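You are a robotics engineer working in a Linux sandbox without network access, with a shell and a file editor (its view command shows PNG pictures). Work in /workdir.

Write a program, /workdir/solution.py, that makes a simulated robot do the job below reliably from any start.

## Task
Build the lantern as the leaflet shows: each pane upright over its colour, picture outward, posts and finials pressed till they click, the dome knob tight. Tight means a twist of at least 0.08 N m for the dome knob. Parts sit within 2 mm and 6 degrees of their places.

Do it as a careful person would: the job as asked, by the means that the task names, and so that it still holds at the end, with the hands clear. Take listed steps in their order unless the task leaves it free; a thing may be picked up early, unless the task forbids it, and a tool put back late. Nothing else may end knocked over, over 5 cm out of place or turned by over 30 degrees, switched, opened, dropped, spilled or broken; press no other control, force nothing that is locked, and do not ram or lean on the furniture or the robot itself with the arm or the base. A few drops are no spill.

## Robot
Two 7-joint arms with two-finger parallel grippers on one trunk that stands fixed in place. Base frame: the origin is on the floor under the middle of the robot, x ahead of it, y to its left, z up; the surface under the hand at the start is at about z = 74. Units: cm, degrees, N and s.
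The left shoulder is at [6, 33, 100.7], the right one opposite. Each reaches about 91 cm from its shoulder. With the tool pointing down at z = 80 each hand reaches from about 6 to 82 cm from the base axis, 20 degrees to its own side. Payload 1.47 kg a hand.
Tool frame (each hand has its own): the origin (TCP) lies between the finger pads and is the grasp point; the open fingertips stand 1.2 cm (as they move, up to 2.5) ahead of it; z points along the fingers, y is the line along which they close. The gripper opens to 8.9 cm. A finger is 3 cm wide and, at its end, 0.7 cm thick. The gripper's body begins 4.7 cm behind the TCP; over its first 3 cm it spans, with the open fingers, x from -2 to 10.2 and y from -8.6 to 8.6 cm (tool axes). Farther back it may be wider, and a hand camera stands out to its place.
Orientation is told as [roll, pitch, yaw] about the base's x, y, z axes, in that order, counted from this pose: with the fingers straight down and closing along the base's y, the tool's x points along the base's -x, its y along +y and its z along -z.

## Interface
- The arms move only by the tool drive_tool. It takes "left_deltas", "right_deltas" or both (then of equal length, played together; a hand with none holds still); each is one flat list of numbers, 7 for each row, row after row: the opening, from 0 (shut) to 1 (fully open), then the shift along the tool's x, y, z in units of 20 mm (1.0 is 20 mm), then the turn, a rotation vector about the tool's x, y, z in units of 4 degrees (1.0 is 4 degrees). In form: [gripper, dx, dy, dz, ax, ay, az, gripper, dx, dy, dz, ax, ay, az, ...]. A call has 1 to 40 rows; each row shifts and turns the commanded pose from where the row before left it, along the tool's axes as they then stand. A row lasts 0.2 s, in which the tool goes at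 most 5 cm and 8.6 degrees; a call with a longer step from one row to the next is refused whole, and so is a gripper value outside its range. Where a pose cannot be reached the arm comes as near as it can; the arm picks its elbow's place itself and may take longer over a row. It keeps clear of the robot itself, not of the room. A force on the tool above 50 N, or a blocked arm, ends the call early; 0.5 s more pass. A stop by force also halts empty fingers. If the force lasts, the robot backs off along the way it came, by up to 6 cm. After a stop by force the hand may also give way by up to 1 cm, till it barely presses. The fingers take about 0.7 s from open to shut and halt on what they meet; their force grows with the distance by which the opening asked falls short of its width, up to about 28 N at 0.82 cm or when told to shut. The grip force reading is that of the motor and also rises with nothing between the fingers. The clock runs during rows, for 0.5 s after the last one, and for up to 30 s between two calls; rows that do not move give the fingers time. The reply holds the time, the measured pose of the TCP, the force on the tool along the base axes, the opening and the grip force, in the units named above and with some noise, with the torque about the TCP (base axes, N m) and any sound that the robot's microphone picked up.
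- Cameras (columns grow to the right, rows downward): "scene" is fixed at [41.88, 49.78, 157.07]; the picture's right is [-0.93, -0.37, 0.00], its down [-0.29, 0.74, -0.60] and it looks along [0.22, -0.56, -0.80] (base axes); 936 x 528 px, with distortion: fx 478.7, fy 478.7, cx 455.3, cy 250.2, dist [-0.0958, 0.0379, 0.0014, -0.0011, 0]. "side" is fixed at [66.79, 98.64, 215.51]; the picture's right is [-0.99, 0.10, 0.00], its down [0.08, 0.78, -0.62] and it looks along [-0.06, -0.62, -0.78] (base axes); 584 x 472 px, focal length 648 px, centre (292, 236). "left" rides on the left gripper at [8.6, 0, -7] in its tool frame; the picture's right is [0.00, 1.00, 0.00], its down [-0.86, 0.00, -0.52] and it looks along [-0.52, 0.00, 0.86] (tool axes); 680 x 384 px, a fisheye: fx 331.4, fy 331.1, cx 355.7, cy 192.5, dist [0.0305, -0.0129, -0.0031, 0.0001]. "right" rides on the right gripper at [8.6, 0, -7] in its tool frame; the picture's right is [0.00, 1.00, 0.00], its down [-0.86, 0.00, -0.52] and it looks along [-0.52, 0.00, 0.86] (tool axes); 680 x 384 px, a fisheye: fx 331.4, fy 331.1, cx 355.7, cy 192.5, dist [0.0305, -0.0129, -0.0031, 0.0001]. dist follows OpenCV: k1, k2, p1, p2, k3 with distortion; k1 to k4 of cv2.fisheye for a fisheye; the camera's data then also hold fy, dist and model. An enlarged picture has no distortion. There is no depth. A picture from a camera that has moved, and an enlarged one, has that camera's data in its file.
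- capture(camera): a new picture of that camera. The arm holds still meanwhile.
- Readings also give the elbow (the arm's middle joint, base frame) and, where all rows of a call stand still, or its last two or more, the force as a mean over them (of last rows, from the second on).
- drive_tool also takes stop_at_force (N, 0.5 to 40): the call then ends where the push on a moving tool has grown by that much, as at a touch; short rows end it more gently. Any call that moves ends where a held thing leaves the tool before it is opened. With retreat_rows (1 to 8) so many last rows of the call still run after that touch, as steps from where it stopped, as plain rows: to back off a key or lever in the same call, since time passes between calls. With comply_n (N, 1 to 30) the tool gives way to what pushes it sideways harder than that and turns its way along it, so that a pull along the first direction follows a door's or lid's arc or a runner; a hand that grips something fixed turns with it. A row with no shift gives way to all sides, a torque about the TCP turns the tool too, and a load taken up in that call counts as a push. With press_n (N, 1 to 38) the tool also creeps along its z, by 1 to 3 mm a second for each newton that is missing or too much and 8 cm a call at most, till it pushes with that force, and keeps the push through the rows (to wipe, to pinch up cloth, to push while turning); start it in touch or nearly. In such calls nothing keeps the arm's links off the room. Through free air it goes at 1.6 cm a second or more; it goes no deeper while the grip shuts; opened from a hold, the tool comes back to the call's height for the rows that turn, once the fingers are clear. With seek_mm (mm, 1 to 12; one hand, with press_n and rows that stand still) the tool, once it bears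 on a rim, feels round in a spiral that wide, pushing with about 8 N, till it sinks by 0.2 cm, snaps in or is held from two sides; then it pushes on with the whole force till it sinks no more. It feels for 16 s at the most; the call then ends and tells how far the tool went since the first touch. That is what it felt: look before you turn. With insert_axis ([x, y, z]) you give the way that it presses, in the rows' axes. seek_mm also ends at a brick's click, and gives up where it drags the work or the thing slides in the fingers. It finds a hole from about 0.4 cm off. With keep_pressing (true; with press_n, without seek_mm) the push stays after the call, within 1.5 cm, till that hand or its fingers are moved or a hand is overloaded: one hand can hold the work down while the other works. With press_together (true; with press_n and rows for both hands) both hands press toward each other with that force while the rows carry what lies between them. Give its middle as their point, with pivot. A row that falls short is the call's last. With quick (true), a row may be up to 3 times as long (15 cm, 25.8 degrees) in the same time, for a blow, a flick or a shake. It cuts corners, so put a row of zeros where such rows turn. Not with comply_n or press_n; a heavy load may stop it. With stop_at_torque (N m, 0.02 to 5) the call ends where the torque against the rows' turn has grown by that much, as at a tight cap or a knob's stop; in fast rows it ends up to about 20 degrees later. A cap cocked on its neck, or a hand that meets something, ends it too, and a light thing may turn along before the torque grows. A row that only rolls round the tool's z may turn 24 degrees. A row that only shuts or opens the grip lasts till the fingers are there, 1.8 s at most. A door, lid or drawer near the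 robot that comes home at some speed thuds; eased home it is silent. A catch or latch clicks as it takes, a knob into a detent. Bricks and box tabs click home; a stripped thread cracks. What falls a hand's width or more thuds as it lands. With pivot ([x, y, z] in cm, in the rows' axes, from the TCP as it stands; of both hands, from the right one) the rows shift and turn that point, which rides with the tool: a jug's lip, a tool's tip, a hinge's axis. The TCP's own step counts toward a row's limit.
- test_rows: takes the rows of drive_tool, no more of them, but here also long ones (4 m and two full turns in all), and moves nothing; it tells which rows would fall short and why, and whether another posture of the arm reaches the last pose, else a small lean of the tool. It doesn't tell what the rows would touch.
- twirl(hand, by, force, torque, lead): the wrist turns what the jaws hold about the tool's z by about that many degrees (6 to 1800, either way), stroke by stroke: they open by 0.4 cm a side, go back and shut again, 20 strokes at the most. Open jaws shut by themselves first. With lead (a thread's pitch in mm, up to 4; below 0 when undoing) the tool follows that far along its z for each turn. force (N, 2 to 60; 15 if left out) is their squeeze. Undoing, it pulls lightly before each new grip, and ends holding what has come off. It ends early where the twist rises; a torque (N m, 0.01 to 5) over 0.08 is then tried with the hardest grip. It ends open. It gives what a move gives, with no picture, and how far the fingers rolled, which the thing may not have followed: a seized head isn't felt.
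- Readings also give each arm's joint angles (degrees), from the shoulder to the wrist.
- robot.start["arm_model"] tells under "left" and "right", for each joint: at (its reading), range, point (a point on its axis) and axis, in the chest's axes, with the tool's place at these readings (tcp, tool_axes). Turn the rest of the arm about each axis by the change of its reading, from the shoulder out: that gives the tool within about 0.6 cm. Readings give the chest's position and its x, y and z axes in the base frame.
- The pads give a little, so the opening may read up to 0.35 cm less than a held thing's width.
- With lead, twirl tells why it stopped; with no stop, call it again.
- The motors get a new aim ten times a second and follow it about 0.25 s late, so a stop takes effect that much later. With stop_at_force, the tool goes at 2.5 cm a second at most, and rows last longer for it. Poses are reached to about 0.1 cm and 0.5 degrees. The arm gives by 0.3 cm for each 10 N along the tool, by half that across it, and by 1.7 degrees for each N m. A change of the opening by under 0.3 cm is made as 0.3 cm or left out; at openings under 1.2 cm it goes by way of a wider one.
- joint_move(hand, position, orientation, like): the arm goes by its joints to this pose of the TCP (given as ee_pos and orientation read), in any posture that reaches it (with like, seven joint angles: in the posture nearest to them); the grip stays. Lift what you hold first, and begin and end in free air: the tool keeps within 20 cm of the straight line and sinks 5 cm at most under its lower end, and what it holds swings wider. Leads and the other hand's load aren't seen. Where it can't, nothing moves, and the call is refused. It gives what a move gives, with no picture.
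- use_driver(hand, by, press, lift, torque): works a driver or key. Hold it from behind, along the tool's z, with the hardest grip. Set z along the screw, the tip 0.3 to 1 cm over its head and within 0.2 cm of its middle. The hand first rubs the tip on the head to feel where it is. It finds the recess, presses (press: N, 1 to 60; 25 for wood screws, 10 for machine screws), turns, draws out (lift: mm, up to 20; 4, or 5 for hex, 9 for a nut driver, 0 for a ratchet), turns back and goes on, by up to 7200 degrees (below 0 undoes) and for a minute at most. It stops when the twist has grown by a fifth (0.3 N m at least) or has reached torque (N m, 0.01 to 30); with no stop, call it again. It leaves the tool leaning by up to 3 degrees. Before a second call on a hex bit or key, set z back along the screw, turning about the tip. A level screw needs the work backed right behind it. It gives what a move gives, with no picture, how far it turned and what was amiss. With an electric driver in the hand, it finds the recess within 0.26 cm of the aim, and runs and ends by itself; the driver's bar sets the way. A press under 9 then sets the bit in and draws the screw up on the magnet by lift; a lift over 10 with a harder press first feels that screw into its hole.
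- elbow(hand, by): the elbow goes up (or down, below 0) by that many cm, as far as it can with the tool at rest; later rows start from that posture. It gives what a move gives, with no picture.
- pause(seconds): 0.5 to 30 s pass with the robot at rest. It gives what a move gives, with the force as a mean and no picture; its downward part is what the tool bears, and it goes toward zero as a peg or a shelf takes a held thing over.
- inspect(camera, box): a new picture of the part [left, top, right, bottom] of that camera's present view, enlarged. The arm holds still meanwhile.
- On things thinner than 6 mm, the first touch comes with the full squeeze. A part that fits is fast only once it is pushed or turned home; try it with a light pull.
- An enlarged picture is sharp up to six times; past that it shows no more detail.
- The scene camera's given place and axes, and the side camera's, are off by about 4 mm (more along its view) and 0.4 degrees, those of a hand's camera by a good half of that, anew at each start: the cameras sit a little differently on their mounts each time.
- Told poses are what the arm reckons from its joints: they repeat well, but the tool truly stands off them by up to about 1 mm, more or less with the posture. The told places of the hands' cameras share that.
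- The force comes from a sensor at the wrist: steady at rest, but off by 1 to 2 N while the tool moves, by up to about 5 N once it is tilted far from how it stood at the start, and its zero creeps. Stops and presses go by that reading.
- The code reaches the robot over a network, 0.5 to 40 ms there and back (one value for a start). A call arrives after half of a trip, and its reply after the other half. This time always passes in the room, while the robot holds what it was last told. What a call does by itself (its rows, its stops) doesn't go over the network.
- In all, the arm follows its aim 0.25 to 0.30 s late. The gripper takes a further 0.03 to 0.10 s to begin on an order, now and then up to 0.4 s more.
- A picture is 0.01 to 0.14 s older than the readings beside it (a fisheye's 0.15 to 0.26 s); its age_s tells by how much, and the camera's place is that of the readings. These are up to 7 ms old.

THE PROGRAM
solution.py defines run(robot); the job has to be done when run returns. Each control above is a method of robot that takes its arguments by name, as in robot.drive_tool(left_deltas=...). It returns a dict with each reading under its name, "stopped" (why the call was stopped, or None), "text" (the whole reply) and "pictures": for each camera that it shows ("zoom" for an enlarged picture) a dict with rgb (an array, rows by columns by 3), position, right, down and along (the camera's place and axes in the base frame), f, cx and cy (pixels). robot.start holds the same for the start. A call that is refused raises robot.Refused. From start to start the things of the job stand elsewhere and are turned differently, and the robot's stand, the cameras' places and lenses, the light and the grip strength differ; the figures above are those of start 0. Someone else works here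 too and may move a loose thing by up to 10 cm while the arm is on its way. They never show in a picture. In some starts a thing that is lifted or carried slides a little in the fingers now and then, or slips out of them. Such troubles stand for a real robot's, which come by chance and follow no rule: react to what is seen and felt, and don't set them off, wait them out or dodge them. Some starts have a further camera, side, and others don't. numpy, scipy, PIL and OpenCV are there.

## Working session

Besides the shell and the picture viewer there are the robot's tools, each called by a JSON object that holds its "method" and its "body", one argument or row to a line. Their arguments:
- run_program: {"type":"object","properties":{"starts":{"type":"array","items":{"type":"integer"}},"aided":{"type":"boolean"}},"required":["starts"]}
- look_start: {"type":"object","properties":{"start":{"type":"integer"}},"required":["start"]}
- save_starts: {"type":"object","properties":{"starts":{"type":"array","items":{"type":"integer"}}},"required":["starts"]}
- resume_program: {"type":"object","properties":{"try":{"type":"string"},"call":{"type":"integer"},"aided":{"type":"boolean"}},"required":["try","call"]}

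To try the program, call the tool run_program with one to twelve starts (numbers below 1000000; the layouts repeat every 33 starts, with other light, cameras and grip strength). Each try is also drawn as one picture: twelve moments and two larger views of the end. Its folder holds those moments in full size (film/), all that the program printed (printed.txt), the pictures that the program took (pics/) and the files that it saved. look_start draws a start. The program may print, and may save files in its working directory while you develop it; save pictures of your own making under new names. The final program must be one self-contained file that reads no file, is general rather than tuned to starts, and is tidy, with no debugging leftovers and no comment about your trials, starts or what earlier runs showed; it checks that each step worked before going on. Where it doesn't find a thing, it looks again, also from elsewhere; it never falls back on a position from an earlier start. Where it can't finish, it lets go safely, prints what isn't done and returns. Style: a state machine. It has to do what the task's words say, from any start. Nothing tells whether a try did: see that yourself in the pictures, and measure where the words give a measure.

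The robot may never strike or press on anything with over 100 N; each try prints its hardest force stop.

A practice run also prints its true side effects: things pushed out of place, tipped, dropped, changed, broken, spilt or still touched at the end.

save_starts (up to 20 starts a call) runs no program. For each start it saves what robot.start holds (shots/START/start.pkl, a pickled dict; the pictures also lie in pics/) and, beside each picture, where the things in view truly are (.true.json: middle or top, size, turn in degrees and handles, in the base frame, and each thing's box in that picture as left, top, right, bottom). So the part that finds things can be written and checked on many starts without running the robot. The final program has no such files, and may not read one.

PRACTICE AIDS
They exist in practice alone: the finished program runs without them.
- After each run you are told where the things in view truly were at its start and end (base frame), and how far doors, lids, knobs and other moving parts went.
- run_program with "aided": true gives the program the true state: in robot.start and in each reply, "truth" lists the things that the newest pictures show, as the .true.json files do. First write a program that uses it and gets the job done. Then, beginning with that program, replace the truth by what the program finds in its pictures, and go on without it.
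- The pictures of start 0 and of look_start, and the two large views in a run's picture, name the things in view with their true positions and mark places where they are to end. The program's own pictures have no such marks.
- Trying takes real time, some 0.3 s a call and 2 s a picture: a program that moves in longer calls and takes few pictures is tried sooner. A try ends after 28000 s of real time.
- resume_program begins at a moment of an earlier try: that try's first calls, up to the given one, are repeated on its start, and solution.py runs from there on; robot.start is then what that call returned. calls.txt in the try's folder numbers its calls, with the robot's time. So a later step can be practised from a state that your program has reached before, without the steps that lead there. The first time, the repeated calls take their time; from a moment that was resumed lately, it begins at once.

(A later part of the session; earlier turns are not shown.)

```bash
cd /workdir; ls dev dev/src dev/exp runs | head -120; wc -l dev/src/*.py
```

```text
dev:
build.py
calib2.pkl
core.py
droptest.py
edit.py
exp
lib0.py
montage.py
off.py
phys.py
pic.py
plantest.py
showdrop.py
src
src_024
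src_026
src_028
truth.py
why.py

dev/exp:
calib.py
dbg.py
drop.py
edge.py
gather.py
geom.py
limit.py
phys1.py
phys2.py
phys3.py
phys4.py
phys5.py
resume.py
surveyonly.py
t1.py
trace.py

dev/src:
00_head.py
10_arm.py
20_view.py
30_shapes.py
40_fit.py
45_search.py
50_bench.py
60_pilot.py
65_plan.py
70_builder.py

runs:
003_start5
004_start5
005_start5
006_start5
007_start2
008_start2
009_start2
010_start2
011_start2
012_start2
013_start2
014_start2
015_start2
016_start2
017_start2
018_start2
019_start103
019_start118
019_start122
019_start125
019_start130
019_start131
020_start2
021_start203
022_start200
023_start300
023_start305
023_start307
024_start333
024_start335
024_start337
024_start338
024_start340
024_start343
024_start347
024_start348
024_start349
024_start350
024_start355
024_start360
025_start2
025_start5
026_start333
026_start335
026_start348
027_start400
027_start401
027_start402
027_start403
027_start404
027_start405
027_start406
027_start407
027_start408
027_start409
027_start410
027_start411
028_start409
029_start409
030_start409
031_start411
   176 dev/src/00_head.py
   288 dev/src/10_arm.py
   140 dev/src/20_view.py
   212 dev/src/30_shapes.py
   106 dev/src/40_fit.py
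   207 dev/src/45_search.py
   332 dev/src/50_bench.py
   182 dev/src/60_pilot.py
   428 dev/src/65_plan.py
   405 dev/src/70_builder.py
  2476 total
```

```bash
cd /workdir; cat dev/src/70_builder.py
```

```text
# ---------------------------------------------------------------------------------------------
# The state machine
# ---------------------------------------------------------------------------------------------

PATIENCE = 14  # failures in a row after which the job is given up
FUMBLES = 3  # failures with a part in the hand after which it is set down
DETOURS = 8  # how often a part may be set down or held out before that counts as a failure
TOUCH = 4.0  # N with which a part is felt into its place
BEARING = 3.0  # N with which the fingertips bear down while they push a part along
PRESS = 45.0  # N up to which a post or a finial is pressed till it clicks
TWIST = 0.12  # N m to which the knob is tightened
SEARCH = [(0, 0), (-0.14, 0), (0.14, 0), (0, 0.14), (0, -0.14), (-0.26, 0), (0.26, 0), (0, 0.26),
          (0, -0.26)]


class State(Enum):
    SURVEY = auto()
    CHOOSE = auto()
    PICK = auto()
    SET_DOWN = auto()
    OFFER = auto()
    PUSH = auto()
    JOIN = auto()
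    VERIFY = auto()
    FASTEN = auto()
    CHECK = auto()
    RECOVER = auto()
    FINISH = auto()
    DONE = auto()


class Builder:
    """Each state is a method of the same name that returns the next state or raises Trouble."""

    def __init__(self, robot):
        self.link = Link(robot)
        self.bench = Bench()
        self.pilot = Pilot(self.link, self.bench)
        self.planner = Planner(self.pilot, self.bench)
        self.job = None
        self.calibrated = False
        self.failures = self.fumbles = self.presses = 0
        self.detours = collections.Counter()
        self.silent = []

    def run(self):
        state = State.SURVEY
        while state is not State.DONE:
            self.planner.doubt = 0.5 * self.failures
            try:
                state = getattr(self, state.name.lower())()
            except Trouble as trouble:
                print(f"{state.name.lower()}: {trouble}")
                self.failures += 1
                self.fumbles = self.fumbles + 1 if self.pilot.holder else 0
                state = State.RECOVER if self.failures < PATIENCE else State.FINISH

    def survey(self):
        """Looks over the whole table, after a failure from other places, and finds every thing."""
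        bench, pilot = self.bench, self.pilot
        shift = self.planner.dice.uniform(-1, 1, 3) * (3, 6, 2) * min(self.failures, 1)
        views = {hand: pilot.overview(hand, shift) for hand in pilot.hands}
        if not all(views.values()):
            raise Trouble("a hand cannot get to where it sees the table")
        if not self.calibrated:
            self.calibrate(views)
        missing = bench.survey(sum(views.values(), []))
        if missing and self.failures < 2:
            raise Trouble(f"the {missing[0].shape.name} is not to be seen")
        return State.CHOOSE

    def calibrate(self, views):
        """Finds each camera's colour cast, and how it sits on its mount, by views of the base."""
        bench, base = self.bench, self.bench.base
        for hand in views:
            hand.gain = white_balance(views[hand])
        bench.find_bearings(Chart(sum(views.values(), [])))
        for hand in reversed(views):
            self.pilot.park(self.pilot.other(hand))
            hand.opening, hand.mount = 0.0, np.eye(4)
            pictures = views[hand] + self.pilot.circle_round(hand, base)
            if refine([base], pictures, NO_BOXES, base.pose, (0.3, 0.3, 0.08, 0.3, 0.3, 1.5),
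                      (0.2, 0.2, 0.3, 0.4, 0.4, 0.4)) < GOOD_FIT:
                raise Trouble("the base is not where it was")
        bench.set_height(base.pose[2, 3])
        self.calibrated = True

    def choose(self):
        """Takes up the next step of the leaflet and plans it."""
        bench, planner, holder = self.bench, self.planner, self.pilot.holder
        for hand in self.pilot.hands:
            if hand.bent_back:
                self.pilot.park(hand)
        if not all(part.fast for part in bench.members):
            return State.FASTEN
        if not bench.step:
            return State.CHECK
        parts = [holder.part] if holder else self.candidates()
        for part in parts:
            if not holder and (part.shape.profile or part.fallen or self.failures):
                bench.find_again(part, list(itertools.islice(self.pilot.close_views(part, 5.0), 2)))
                if self.adopt(part):
                    return State.CHOOSE
            self.job = planner.next_job(part, self.fumbles >= FUMBLES)
            if self.job:
                ready = self.job.hand.part or self.job.aim is Aim.PUSH
                return State[self.job.aim.name] if ready else State.PICK
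            self.detours[part] += part not in bench.step
        for part in parts if self.failures > 1 else ():
            self.job = part in bench.step and planner.pushing(part, anywhere=True)
            if self.job:
                return State.PUSH
        raise Trouble(f"the {bench.step[0].shape.name} is not to be seen or not to be gripped")

    def candidates(self):
        """The parts to take next: any that is in the lantern's way, then those of the step, then
        those that are close to one of these. Before the posts, small parts that the lantern would
        hem in are taken to a better place."""
        bench, planner = self.bench, self.planner
        loose = [part for part in bench.known(*bench.members) if part.shape.looks]
        movable = [part for part in loose if self.detours[part] < 2
                   and (part.shape.profile or part.fallen or self.failures > 3)]
        early = [part for part in loose if clearance(part.boxes, bench.finished.boxes) < 0.3]
        if bench.step == bench.posts:
            early += [part for part in movable if part.shape.profile and planner.hemmed_in(part, part)]
        wanted = sorted({*early, *loose} & {*early, *bench.step}, key=lambda part: (
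            part not in early, part.lies, norm(flat(part.middle))
            + 20 * planner.doubt * planner.dice.random()))
        gaps = {part: clearance(part.boxes, grown(boxes_of(wanted), planner.doubt))
                for part in movable if part not in wanted}
        return wanted + sorted((part for part in gaps if gaps[part] < 2.9), key=gaps.get)

    def adopt(self, part):
        """Counts a part as built in if it has come to rest in a seat."""
        bench, how = self.bench, HANDLING[part.shape.name]
        for seat in itertools.chain(*bench.free_seats(part)) if part in bench.step else ():
            pose = bench.seat_pose(seat)
            if is_at(part, moved(pose, Z * how.rest * (not part.fast)), 0.3, 4):
                part.seat, part.pose = seat, pose
                return True
        return False

    def pick(self):
        """Looks at the part from just before it, grips it, and lifts it free or takes it over."""
        bench, pilot, giver = self.bench, self.pilot, self.pilot.holder
        hand, part, grasp = self.job.hand, self.job.part, self.job.grasp
        hand.opening = grasp.opening
        pilot.follow(hand, self.job.way)
        if giver:
            bench.fit_held(giver, pilot.both_views(giver, part.corners))
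        elif not bench.fit_loose(part, [zoom(hand, part.corners, 1.5)]):
            raise Trouble(f"the {part.shape.name} is not where it was")
        lift = self.planner.lift(part)
        self.approach(hand, part.pose @ inv(grasp.hold))
        if grasp.flush:
            hand.feel_down(0.6, 1.5)
            hand.ease()
        hand.grip(0.0)
        least = min(grasp.least, grasp.width)
        if not max(least - 0.4, least / 2) < hand.width < grasp.width + 0.3:
            hand.let_go(grasp.opening, APPROACH)
            raise Trouble(f"the fingers did not close well on the {part.shape.name}")
        hand.part, hand.hold, hand.held_width = part, inv(hand.pose) @ part.pose, hand.width
        part.fast = not HANDLING[part.shape.name].fastened
        if giver:
            giver.let_go(giver.width + 1.6, APPROACH + 4)
        elif hand.shift(Z * lift, step=0.6):
            raise Trouble(f"the {part.shape.name} does not come free")
        return State[self.job.aim.name]

    @staticmethod
    def approach(hand, tool):
        """Brings the open fingers around a part."""
        hand.settle(backed(tool, APPROACH - 0.5), 0.06)
        hand.tare()
        hand.drive(blend(hand.pose, tool, shift=0.5), stop_at_force=8)
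        if norm(hand.pose[:3, 3] - tool[:3, 3]) > 0.3:
            hand.let_go(hand.opening, APPROACH)
            raise Trouble("the fingers met something on their way")
        hand.ease()

    def carry(self):
        """Takes the part over its goal."""
        low, high = self.job.heights
        self.pilot.travel(self.job.hand, self.over_goal(high), leeway(self.over_goal(low)))

    def over_goal(self, height):
        """The tool's pose with the part that it holds so high over its goal."""
        job = self.job
        goal = job.goal if job.seat is None else self.bench.seat_pose(job.seat)
        return moved(goal, Z * height) @ inv(job.hand.hold)

    def release(self):
        hand = self.job.hand
        hand.ease()
        hand.let_go(max(self.job.grasp.opening, hand.width + 1.0), APPROACH)
        self.fumbles = 0

    def count_detour(self):
        self.detours[self.job.part] += 1
        if self.detours[self.job.part] > DETOURS:
            raise Trouble(f"the {self.job.part.shape.name} does not get to where it can be built in")

    def set_down(self):
        """Sets the part down by touch. One that is set on its foot tips upright."""
        hand, part, goal = self.job.hand, self.job.part, self.job.goal
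        self.carry()
        if part.shape is PANE and not part.lies:
            self.bench.fit_held(hand, self.pilot.both_views(hand, part.corners))
            self.feel_in(1.6, 0.8)
        else:
            hand.tare()
            hand.feel_down(self.job.heights[1] - 0.8, TOUCH + 2, step=1.0)
            hand.ease()
            hand.tare()
        hand.feel_down(hand.pose[2, 3] - self.over_goal(-0.4)[2, 3], 1.5)
        if hand.pose[2, 3] - self.over_goal(0.0)[2, 3] > 1.5:
            raise Trouble(f"something is in the way of the {part.shape.name}")
        self.release()
        part.pose = levelled(goal, self.bench.mat_top) if part.shape.profile and not part.lies else goal
        self.count_detour()
        return State.CHOOSE

    def offer(self):
        """Holds the part out for the other hand, and looks how it sits and which way round."""
        hand, part = self.job.hand, self.job.part
        self.carry()
        self.bench.fit_held(hand, self.pilot.both_views(hand, part.corners))
        self.count_detour()
        return State.CHOOSE

    def push(self):
        """Sets the shut fingertips down behind the part and pushes it along."""
        hand, part = self.job.hand, self.job.part
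        hand.opening = 0.0
        self.pilot.follow(hand, self.job.way)
        tool, way = part.pose @ inv(self.job.grasp.hold), (self.job.goal - part.pose)[:3, 3]
        hand.drive(blend(hand.pose, moved(tool, Z * 0.6), shift=0.5), stop_at_force=8)
        hand.tare()
        hand.feel_down(2.0, 2.0, step=0.2)
        hand.shift(way + 0.5 * unit(way), step=0.4, press_n=BEARING, stop_at_force=12,
                   insert_axis=(-tool[2, :3]).tolist())
        hand.ease()
        hand.shift(Z * 0.2 - 0.3 * unit(way))
        hand.let_go(0.0, APPROACH)
        part.pose = self.job.goal
        self.count_detour()
        return State.CHOOSE

    def join(self):
        """Lines the part up over its seat, feels it in and lets it go. One that clicks is home."""
        hand, part = self.job.hand, self.job.part
        how = HANDLING[part.shape.name]
        self.carry()
        clicks = self.link.clicks
        try:
            self.line_up(how.enter + 1.2)
            self.feel_in(how.enter, how.proof)
            if how.proof > 1.0:
                hand.feel_down(how.proof - 0.6, TOUCH + 2, step=1.5)
            if hand.feel_down(hand.pose[2, 3] - self.over_goal(how.rest - 0.8)[2, 3], TOUCH) < 0.04:
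                raise Trouble(f"the {part.shape.name} does not meet its seat")
        except Trouble:
            if self.link.clicks == clicks or not how.fastened:
                raise
        part.fast = part.fast or (self.link.clicks > clicks and part is not self.bench.knob)
        self.release()
        return State.VERIFY

    def line_up(self, height):
        """Brings the part to this height over its seat, by the cameras of both hands."""
        bench, hand, part = self.bench, self.job.hand, self.job.part
        clicks = self.link.clicks
        for look in range(4):
            bench.fit_held(hand, bench.align(*self.pilot.both_views(hand, bench.scene(part))))
            tool = self.over_goal(height)
            shift, turn = gap(tool, hand.pose), norm(spin_of(tool[:3, :3].T @ hand.pose[:3, :3]))
            if shift > 4 or turn > 15 or self.link.clicks > clicks:
                raise Trouble(f"the {part.shape.name} has slid in the fingers")
            if look and shift < 0.5 and turn < 3:
                return
            hand.settle(moved(tool, Z * max(0.0, hand.pose[2, 3] - tool[2, 3])), 0.3)
            hand.settle(tool, 0.1)

    def feel_in(self, enter, proof):
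        """Lowers the part from over the height at which it enters to that at which it surely is
        in, both counted from its goal. If it is stopped, it tries a little aside."""
        hand, start = self.job.hand, self.over_goal(enter + 0.3)
        across = start[:3, 1]
        for along, aside in SEARCH:
            hand.settle(moved(start, along * np.cross(across, Z) + aside * across))
            hand.tare()
            if hand.feel_down(enter + 0.3 - proof, TOUCH) < 0.1:
                return
            hand.ease()
            hand.shift(Z * 0.4)
        raise Trouble(f"the {hand.part.shape.name} does not go in")

    def verify(self):
        """Looks, from several sides if need be, whether the part has stayed in its seat."""
        bench, part, seat = self.bench, self.job.part, self.job.seat
        rest = HANDLING[part.shape.name].rest * (not part.fast)
        views = itertools.chain([zoom(self.job.hand, bench.scene(part))],
                                itertools.islice(self.pilot.close_views(part, 8.0), 3))
        if not any(bench.sits(part, seat, rest, view) for view in views):
            raise Trouble(f"the {part.shape.name} is not in its place")
        part.seat, part.pose = seat, bench.seat_pose(seat)
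        self.failures = 0
        return State.CHOOSE

    def fasten(self):
        """Presses a post or a finial home with the fingertips, or screws the knob tight."""
        bench, pilot = self.bench, self.pilot
        part = next(part for part in bench.members if not part.fast)
        screwed = part is bench.knob
        grasps = list(top_grasps(KNOB, [0]) if screwed else pressing_grasps(part.shape))
        for hand, grasp in self.planner.grips(part, grasps, 0.25):
            pilot.park(pilot.other(hand))
            hand.opening, tool = grasp.opening, part.pose @ inv(grasp.hold)
            if pilot.fly(hand, backed(tool, APPROACH), leeway(tool)):
                break
        else:
            raise Trouble(f"there is no way to fasten the {part.shape.name}")
        if not bench.fit_lantern([zoom(hand, bench.scene(part))]):
            raise Trouble("the lantern is not where it was")
        tool = moved(part.pose, Z * HANDLING[part.shape.name].rest) @ inv(grasp.hold)
        part.fast = self.screw(hand, tool) if screwed else self.press(hand, tool, part)
        hand.drive(blend(hand.pose, backed(hand.pose, APPROACH - 2), shift=1.5))
        if not part.fast:
            part.seat = None
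            raise Trouble(f"the {part.shape.name} " + ("is not tight" if screwed else "did not click"))
        self.failures = self.presses = 0
        return State.CHOOSE

    def press(self, hand, tool, part):
        """Tells whether the part is home: it clicked, or has borne the full force three times."""
        hand.settle(moved(tool, Z * 0.5), 0.08)
        hand.tare()
        clicks = self.link.clicks
        hand.feel_down(2.0, PRESS)
        self.presses += hand.force[2] > 0.8 * PRESS
        hand.ease()
        if self.link.clicks == clicks and self.presses >= 3:
            self.silent.append(part)
        return self.link.clicks > clicks or part in self.silent

    def screw(self, hand, tool):
        self.approach(hand, tool)
        for _ in range(5):
            reply = self.link.call("twirl", hand=hand.name, by=1080, force=15, torque=TWIST, lead=1.0)
            if "rose to the torque" in str(reply["stopped"]):
                return True
        return False

    def check(self):
        """Looks over the finished lantern once more."""
        bench = self.bench
        doubtful = [bench.roof, *bench.finials, bench.knob]
        for view in itertools.islice(self.pilot.close_views(bench.roof, 3.0), 4):
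            doubtful = [part for part in doubtful if not bench.sits(part, part.seat, 0.0, view)]
            if not doubtful:
                return State.FINISH
        if bench.roof not in doubtful:
            for part in doubtful:
                part.seat = None
        raise Trouble(f"the {doubtful[0].shape.name} is not in its place")

    def recover(self):
        """Takes the hands clear of everything. With a part in hand, it only looks for the lantern
        again; else it goes on to look over the whole table."""
        pilot = self.pilot
        for hand in pilot.hands:
            hand.drive([])
            pilot.rise(hand)
        for hand in pilot.hands:
            pilot.park(hand)
        if not pilot.holder:
            return State.SURVEY
        self.bench.find_lantern(Chart([snap(hand) for hand in pilot.hands]))
        return State.CHOOSE

    def finish(self):
        """Lowers a part that is still held, lets go, parks the hands and tells what is not done."""
        bench, pilot = self.bench, self.pilot
        for hand in pilot.hands:
            with contextlib.suppress(Trouble):
                if hand.part:
                    hand.tare()
                    hand.feel_down(heights(hand.part.boxes)[0] - bench.mat_top + 1, TOUCH + 2, step=1.0)
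                    hand.let_go(hand.width + 1.6, APPROACH)
        for hand in pilot.hands:
            with contextlib.suppress(Trouble):
                pilot.rise(hand)
                pilot.park(hand)
        undone = [f"{part.shape.name} not {'built in' if part.seat is None else 'fastened'}"
                  for part in itertools.chain(*bench.steps)
                  if part.seat is None or not part.fast or part in self.silent]
        print("Not done: " + ", ".join(undone) if undone else "The lantern is built.")
        return State.DONE


def run(robot):
    Builder(robot).run()
```

```bash
cd /workdir; cat dev/src/50_bench.py dev/src/40_fit.py
```

```text
# ---------------------------------------------------------------------------------------------
# What is known of the things on the table
# ---------------------------------------------------------------------------------------------

TABLE_HEIGHT = 74.0
GOOD_FIT = 0.3  # the share of an outline that has to lie on edges of the pictures
FAIR_FIT = 0.42  # that share for a thing whose place is open
SURE_FIT = 0.6  # the share at which a search need not go on


def boxes_of(things):
    return np.concatenate([NO_BOXES, *(thing.boxes for thing in things)])


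def levelled(pose, height):
    """The pose set upright at this height."""
    return frame(spin(arc(pose[:3, 2], Z)) @ pose[:3, :3], (*pose[:2, 3], height))


def settled(pose):
    """The nearest rotation that has one side flat on the ground."""
    rotation = pose[:3, :3]
    up = max((*rotation.T, *-rotation.T), key=lambda axis: axis[2])
    return spin(arc(up, Z)) @ rotation


def resting(shape, rotation, spot):
    """The pose in which a part with this rotation touches the ground, its middle over the spot."""
    if shape.profile:
        up, aside = rotation[2, 2], norm(rotation[2, :2])
        lowest = min(z * up - radius * aside for z, radius in shape.profile)
    else:
        lowest = heights(frame(rotation) @ shape.boxes)[0]
    return frame(rotation, spot - Z * lowest - flat(rotation @ shape.middle))


def is_at(part, pose, shift, turn):
    """Whether the part is within so many cm and degrees of the pose."""
    error = inv(pose) @ part.pose
    twist = angle(error[:3, 2], Z) if part.shape.profile else norm(spin_of(error[:3, :3]))
    return twist < turn and norm(part.middle - apply(pose, part.shape.middle)) < shift


class Bench:
    """The things on the table. A thing whose place is not known has no pose."""

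    def __init__(self):
        self.table = Thing(TABLE, turned(0, Z * TABLE_HEIGHT))
        self.mat, self.leaflet = Thing(MAT), Thing(LEAFLET)
        self.base, self.roof = Thing(BASE, seat=np.eye(4)), Thing(ROOF)
        self.tea_light, self.knob = Thing(TEA_LIGHT), Thing(KNOB)
        self.posts = [Thing(POST) for _ in range(4)]
        self.finials = [Thing(FINIAL) for _ in range(4)]
        self.panes = {colour: Thing(PANE) for colour in PANE_HUES}
        self.racks = [Thing(POST_RACK), Thing(PANE_RACK), Thing(PANE_RACK)]
        panes = list(self.panes.values())
        self.steps = [[self.tea_light], self.posts, panes[:2], panes[2:], [self.roof], self.finials,
                      [self.knob]]
        self.things = [self.base, self.roof, *self.posts, self.leaflet, *self.racks, *panes,
                       self.tea_light, self.knob, *self.finials]

    @property
    def mat_top(self):
        return self.table.pose[2, 3] + MAT_THICKNESS

    @property
    def host(self):
        """The part of the lantern that the next parts go onto."""
        return self.base if self.roof.seat is None else self.roof

    @property
    def members(self):
        return [thing for thing in self.things if thing.seat is not None]

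    @property
    def step(self):
        """The parts that are left of the leaflet's next step."""
        left = ([part for part in step if part.seat is None] for step in self.steps)
        return next(filter(None, left), [])

    @property
    def finished(self):
        """The room that the finished lantern will take."""
        return Thing(LANTERN, self.base.pose)

    def known(self, *without):
        return [thing for thing in self.things if thing.pose is not None and thing not in without]

    def blockers(self, *without):
        """The boxes of what may hide a thing from a camera."""
        return boxes_of(self.known(self.leaflet, *without))

    def scene(self, part):
        """The corners of the part and of what it goes onto."""
        return np.concatenate([self.host.corners, part.corners])

    def ceiling(self, things):
        """A height that none of the things comes up to but the leaflet, wherever they stand."""
        if self.mat.pose is None:
            return TABLE_HEIGHT + 30
        tops = [heights(thing.boxes)[1] for thing in things if thing is not self.leaflet]
        return max(self.mat_top + 11.5, *tops)

    def set_height(self, mat_top):
        rise = Z * (mat_top - self.mat_top)
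        self.table.pose, self.mat.pose = moved(self.table.pose, rise), moved(self.mat.pose, rise)

    def ground(self, points):
        """The height of the mat or the table under the points."""
        on_mat = (np.abs(apply(np.linalg.inv(self.mat.boxes[0]), points)[..., :2]) < 1).all(-1)
        return self.table.pose[2, 3] + MAT_THICKNESS * on_mat

    def seat_pose(self, seat):
        return self.host.pose @ inv(self.host.seat) @ seat

    def free_seats(self, part):
        """For each place that the part may go to, the farthest first, its seats there."""
        corners = [apply(quarter, (CORNER, CORNER, 0)) for quarter in QUARTERS]
        corners.sort(key=lambda corner: -apply(self.base.pose, corner) @ (1, 0.1, 0))
        if part in self.posts:
            places, turns = [corner + Z * 2.0 for corner in corners], SIDES.values()
        elif part in self.finials:
            places, turns = [corner + Z * 12.6 for corner in corners], ANY_TURN
        elif part is self.roof:
            places, turns = [Z * 11.2], SIDES.values()
        elif part in (self.tea_light, self.knob):
            places, turns = [Z * (15.8 if part is self.knob else 1.0)], ANY_TURN
        else:
            side = next(SIDES[colour] for colour, pane in self.panes.items() if pane is part)
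            places, turns = [CORNER * level(side) + Z * 2.0], [side]
        return [[turned(turn, place) for turn in turns] for place in places
                if all(norm(member.seat[:3, 3] - place) > 0.5 for member in self.members)]

    def free_spots(self, part):
        """Places on the mat with room around them, also beside the finished lantern. Each has a
        cost, which is low near the lantern's front and high near the mat's edge."""
        obstacles = np.concatenate([boxes_of(self.known(part)), grown(self.finished.boxes, 3.4)])
        room, spots = column(1.4, 1.4, 0.0, 3.0)[None], []
        for x, y in itertools.product(np.arange(-13, 14, 2), np.arange(-30, 31, 2.5)):
            spot = apply(self.mat.pose, (x, y, MAT_THICKNESS))
            if clearance(turned(0, spot) @ room, obstacles) > 1.9:
                spots.append((0.06 * norm(flat(spot - self.base.middle + 12 * X))
                              + 0.3 * max(abs(x) - 8, abs(y) - 24, 0), spot))
        return spots

    def slots(self, pane):
        """Poses in the racks at which the pane would not meet another one."""
        others = boxes_of(other for other in self.known(pane) if other.shape is PANE)
        poses = [rack.pose @ turned(turn, (0, y, 0.6)) for rack in self.racks[1:]
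                 if rack.pose is not None for y in np.linspace(-5.4, 5.4, 10) for turn in (0, 180)]
        return [pose for pose in poses if clearance(grown(pose @ PANE.boxes, 0.6), others) > 0]

    def move_lantern(self, host_pose):
        self.host.pose = host_pose
        for member in self.members:
            member.pose = self.seat_pose(member.seat)

    def fit_lantern(self, views, enough=GOOD_FIT):
        """Corrects the lantern's pose by views of it. Tells whether they show it there."""
        host = self.host
        before = host.pose
        self.move_lantern(levelled(before, self.mat_top + host.seat[2, 3]))
        guides = [host] + [post for post in self.posts if post.seat is not None and host is self.base]
        sigma = (0.3, 0.3, 0.15, 0.4, 0.4, 1.5)
        found = refine(guides, views, self.blockers(*guides), host.pose, sigma) > enough
        self.move_lantern(host.pose if found else before)
        return found

    def align(self, own, other):
        """Finds the lantern in one view and moves the other to agree. Gives those that show it."""
        if not self.fit_lantern([own]):
            raise Trouble("the lantern is not where it was")
        host = self.host.pose
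        if not self.fit_lantern([other]):
            return [own]
        other.tool = host @ inv(self.host.pose) @ other.tool
        self.move_lantern(host)
        return [own, other]

    def fit_loose(self, thing, views):
        """Corrects a loose thing's pose by views of it. Tells whether it is still in its place."""
        before = thing.pose
        lean = 2.5 if thing.fallen or thing.shape in (PANE, TEA_LIGHT) else 0.7
        support = refine([thing], views, self.blockers(thing), turned(0, thing.middle),
                         (0.35, 0.35, 0.05, lean, lean, 6))
        self.tidy(thing)
        return (support > FAIR_FIT and is_at(thing, before, 1.0, 20)
                and angle(thing.pose[:3, 0], before[:3, 0]) < 20)

    def fit_held(self, hand, views):
        """Finds how the part sits in the hand's fingers."""
        part, fits = hand.part, []
        pivot = backed(hand.pose, 1.0 - fingertip(hand.width))
        for slide in (1.0, 3.0, 6.0):
            part.pose = hand.pose @ hand.hold
            sigma = (0.3 * slide, 0.12, 0.4 * slide, 0.7, 3.0 * slide, 0.7)
            support = refine([part], views, self.blockers(part), pivot, sigma)
            fits.append((support - 0.02 * slide, part.pose))
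        support, part.pose = max(fits, key=lambda fit: fit[0])
        if support < GOOD_FIT:
            raise Trouble(f"the {part.shape.name} is not to be made out in the fingers")
        if part.shape is PANE:
            read_picture(part, views, self.blockers(part))
        hand.hold = inv(hand.pose) @ part.pose

    def sits(self, part, seat, height, view):
        """Whether the view shows the part so high over this seat."""
        self.fit_lantern([view])
        expected = moved(self.seat_pose(seat), Z * height)
        seen = Thing(part.shape, expected)
        support = refine([seen], [view], self.blockers(part), frame(expected[:3, :3], seen.middle),
                         (0.15, 0.15, 0.15, 1.5, 1.5, 1.5))
        return support > GOOD_FIT and is_at(seen, expected, 0.35, 5)

    def tidy(self, thing):
        """Sets a thing flat on the ground if it nearly is. A round thing that lies gets its x axis
        turned down, one that stands gets it turned ahead."""
        shape, axis = thing.shape, thing.pose[:3, 2]
        if shape.profile:
            rotation = axes(np.cross(Z, axis), axis) if thing.lies else spin(arc(Z, axis))
            thing.pose = frame(rotation, thing.pose[:3, 3])
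        if shape.looks and not (shape.profile and thing.lies):
            for height in (self.table.pose[2, 3], self.mat_top):
                pose = resting(shape, settled(thing.pose), flat(thing.middle) + Z * height)
                if is_at(thing, pose, 0.4, 8 if shape.profile else 2.5):
                    thing.pose = pose

    def is_possible(self, part):
        """Whether the part can be where it seems to be: on something, and not in another part."""
        others = self.known(part)
        solids = [other for other in others if other.shape.looks or other is self.base]
        bodies = np.array([other.boxes[0] for other in solids])
        core = part.boxes[:1] @ frame(0.7 * np.eye(3))
        return (clearance(part.boxes, boxes_of([self.table, self.mat, *others])) < 0.7
                and clearance(core, bodies) > (-1.0 if part is self.tea_light else 0.0))

    def guesses(self, thing, chart, near):
        """For each place where the thing may be, the starts of a fit; the likeliest place first."""
        shape = thing.shape
        if thing.pose is not None and shape.looks:
            yield [(thing.pose, ASKEW)]
        if shape is PANE and self.slots(thing):
            yield [(pose, IN_SLOT) for pose in self.slots(thing)]
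        for stance in STANCES[shape.name]:
            for place in itertools.islice(chart.places(stance, near), 3):
                yield [(place @ start, sigma) for start, sigma in stance.starts]
        if thing in self.step:
            yield [(self.seat_pose(seats[0]), ASKEW) for seats in self.free_seats(thing)]
        for look in shape.looks if thing.seat is None else ():
            for clue in itertools.islice(chart.clues(shape, look, self.base.middle), 4):
                yield chart.hunt(shape, look, clue)

    def find(self, thing, chart, enough=FAIR_FIT, near=None):
        """Looks for the thing in the chart till a fit is good enough, and takes the best one."""
        ground = self.table.pose[2, 3] if thing is self.mat else self.ground(chart.points)
        chart.points[..., 2] = ground + (0.0 if thing.seat is None else thing.seat[2, 3])
        best, pose = FAIR_FIT, thing.pose
        for starts in self.guesses(thing, chart, near):
            support = best_fit(thing, starts, chart.views, self.blockers(thing))
            self.tidy(thing)
            loose = thing.shape.looks and thing.seat is None
            if support > best and (not loose or self.is_possible(thing)):
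                best, pose = support + 0.03, thing.pose
            if best > enough:
                break
        thing.pose = pose
        return best > FAIR_FIT

    def find_lantern(self, chart):
        """Looks for the lantern, first where it was. Tells whether it was found."""
        host, before = self.host, self.host.pose
        if before is not None and self.fit_lantern(chart.views, SURE_FIT):
            return True
        for member in self.members:
            member.pose = None
        found = self.find(host, chart, SURE_FIT)
        if found and host is self.roof:
            host.pose = min((host.pose @ quarter for quarter in QUARTERS),
                            key=lambda pose: angle(pose[:3, 0], before[:3, 0]))
        if found or before is not None:
            self.move_lantern(levelled(host.pose if found else before, self.mat_top + host.seat[2, 3]))
        return found

    def find_bearings(self, chart):
        """Looks for the mat and the lantern. Tells whether both were seen, not just remembered."""
        seen = self.find(self.mat, chart) and self.find_lantern(chart)
        if self.base.pose is None:
            raise Trouble("the mat or the base is not to be seen")
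        return seen

    def survey(self, views):
        """Finds every thing in views of the whole table. Tells which were not found."""
        chart = Chart(views)
        unseen = [] if self.find_bearings(chart) else [self.host]
        known = self.known(self.leaflet, *self.members)
        for thing in known:
            if not self.fit_loose(thing, views) or thing.shape.looks and not self.is_possible(thing):
                thing.pose = None
        for thing in self.known():
            chart.cover(thing)
        for thing in self.things:
            near = self.mat.middle + 25 * X if thing is self.leaflet else None
            if thing is self.racks[0] and not known and self.posts[0].pose is not None:
                near = self.posts[0].middle
            if thing.pose is None and self.find(thing, chart, SURE_FIT if known else FAIR_FIT, near):
                chart.cover(thing)
        self.tell_panes_apart(views)
        return unseen + [thing for thing in self.things if thing.pose is None]

    def tell_panes_apart(self, views):
        """Deals the poses of the loose panes out to the colours that their pictures have."""
        loose = {colour: pane for colour, pane in self.panes.items() if pane.seat is None}
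        hues = [np.zeros(3) if pane.pose is None else read_picture(pane, views, self.blockers(pane))
                for pane in loose.values()]
        order = max(itertools.permutations(loose), key=lambda colours: sum(
            hue @ PANE_HUES[colour] for hue, colour in zip(hues, colours)))
        for colour, pose in zip(order, [pane.pose for pane in loose.values()]):
            loose[colour].pose = pose

    def find_again(self, part, views):
        """Looks for a part near its last place in close views of that place."""
        last = part.middle
        chart = Chart(views, last[:2] - 9, last[:2] + 9)
        for other in self.known(part):
            chart.cover(other)
        if len(views) < 2 or not self.find(part, chart, SURE_FIT + 0.15):
            part.pose = None
            raise Trouble(f"the {part.shape.name} is not where it was")
        if part.shape is PANE:
            read_picture(part, views, self.blockers(part))


# ---------------------------------------------------------------------------------------------
# Fitting models to pictures
# ---------------------------------------------------------------------------------------------

def outline(thing, view, blockers):
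    """For each tint, the points of the thing's outline that the view shows, with their normals."""
    fingers = grown(view.fingers, 0.08)
    own = grown(thing.boxes, 0.004) if thing.shape.profile is None else NO_BOXES
    for tint in {tint for tint, _ in thing.shape.edges}:
        samples = np.concatenate([part for name, part in thing.shape.edges if name == tint])
        points, one, other, inward = (samples @ thing.pose[:3, :3].T).swapaxes(0, 1)
        points = points + thing.pose[:3, 3]
        rays = points - view.eye
        first, second = (one * rays).sum(1, keepdims=True), (other * rays).sum(1, keepdims=True)
        normals = unit(np.abs(second) * one + np.abs(first) * other)
        pixel = np.linalg.norm(rays, axis=1) / view.picture["f"]
        room = -(inward * normals).sum(1) / pixel
        keep = np.flatnonzero(((first * second)[:, 0] < 0) & (room > 1.5))
        keep = keep[view.shows(view.pixels(points[keep]), 4)
                    & ~hidden(view.eye, points[keep], fingers)
                    & ~hidden(view.eye, points[keep] - 0.2 * unit(rays[keep]), blockers)
                    & ~hidden(view.eye, points[keep], own, inside=False)]
        if len(keep):
            yield tint, points[keep], normals[keep], pixel[keep]


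def edges_near(view, tint, points, normals, pixel, reach):
    """The three likeliest edges across the outline at each point: offsets in pixels, and scores."""
    steps = np.arange(-reach - 4, reach + 5)
    pixels = view.pixels(points[:, None] + (normals * pixel[:, None])[:, None] * steps[:, None])
    colours = sample(view.map("colour"), pixels)
    change = (np.linalg.norm(colours[:, 2:] - colours[:, :-2], axis=-1)
              / (colours[:, 1:-1].max(-1) + 0.2))
    before, here, after = change[:, 2:-4], change[:, 3:-3], change[:, 4:-2]
    scores = (here > before) * (here >= after) * here ** 2 / (here ** 2 + 0.07 ** 2)
    if tint:
        amount = sample(view.map(tint), pixels)
        inner, outer = np.maximum(amount[:, :-8], amount[:, 2:-6]), amount[:, 8:]
        scores *= (0.3 + 0.7 * inner) * (1 - 0.6 * outer)
    else:
        scores *= 0.7
    offsets = steps[4:-4] + 0.5 * (after - before) / np.maximum(2 * here - before - after, 1e-6)
    best = np.argsort(-scores * np.exp(-0.5 * (steps[4:-4] / reach) ** 2), axis=1)[:, :3]
    return np.take_along_axis(offsets, best, 1), np.take_along_axis(scores, best, 1)


def measure(things, views, blockers, pivot, sigma):
    """Edges near the things' outlines, and how the outlines move with the unknowns of refine."""
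    found = []
    for view, thing in itertools.product(views, things):
        others = [other.boxes for other in things if other is not thing]
        for tint, points, normals, pixel in outline(thing, view, np.concatenate([blockers, *others])):
            columns = []
            for place, sign in ((pivot, 1), (view.pose, -1)):
                arms, ways = apply(inv(place), points), sign * normals @ place[:3, :3]
                columns += [ways, np.radians(np.cross(arms, ways))]
            slopes = np.column_stack([np.hstack(columns) / pixel[:, None], np.ones(len(points))])
            reach = int(np.clip(2.5 * np.linalg.norm(slopes * sigma, axis=1).max(), 4, 120))
            found.append((slopes, *edges_near(view, tint, points, normals, pixel, reach)))
    return [np.concatenate(part) for part in zip(*found)]


def agreement(slopes, offsets, scores, changes, blur):
    """How well each point of the outline lies on an edge, for each of the changes."""
    misses = (changes @ slopes.T)[..., None] - offsets
    return scores * np.exp(-0.5 * (misses / blur) ** 2)


def refine(things, views, blockers, pivot, sigma, mount=np.zeros(6), rounds=3):
    """Moves the things as one body until their outlines lie on edges of the pictures.

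    The unknowns are a shift and a turn in the pivot's axes, with the spreads sigma; a correction
    of the camera's mount, with the spreads mount; and a swelling of the outline by blur. Tells
    what share of the outline lies on edges of the right tint in the end.
    """
    sigma = np.r_[sigma, mount, 0.6] + 1e-6
    total, support = np.zeros(13), 0.0
    for narrow in (1.0, 0.25, 0.08)[:rounds]:
        found = measure(things, views, blockers, pivot, sigma * narrow)
        if not found or len(found[0]) < 12:
            return 0.0
        slopes, offsets, scores = found
        spread = np.linalg.norm(slopes * sigma * narrow, axis=1, keepdims=True)
        draws = np.random.default_rng(0).normal(size=(1500, 13))
        few = slice(None, None, 1 + len(slopes) // 150)
        fits = agreement(slopes[few], offsets[few], scores[few], draws * sigma * narrow,
                         0.3 * spread[few] + 1.0).max(-1).mean(-1)
        odds = fits - 0.01 * ((draws * narrow + total / sigma) ** 2).sum(1)
        change = draws[np.argmax(odds)] * sigma * narrow
        for share in (0.3, 0.3, 0.2, 0.2, 0.1, 0.1, 0.05, 0.0, 0.0):
            blur = share * spread + 1.2
            weights = agreement(slopes, offsets, scores, change, blur)
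            weights *= scores / (weights.sum(1, keepdims=True) + 0.15) / blur ** 2
            weights *= min(1.0, 120 * len(views) / len(slopes))
            matrix = (slopes.T * weights.sum(1)) @ slopes + np.diag(sigma ** -2)
            change = np.linalg.solve(matrix, slopes.T @ (weights * offsets).sum(1) - total / sigma ** 2)
        support = agreement(slopes, offsets, scores, change, 1.5).max(-1).mean()
        total[:12] += change[:12]
        motion = nudged(pivot, change[:6]) @ inv(pivot)
        for thing in things:
            thing.pose = rigid(motion @ thing.pose)
        pivot = moved(pivot, pivot[:3, :3] @ change[:3])
        views[0].hand.mount = nudged(views[0].hand.mount, change[6:12])
    return float(support)
```

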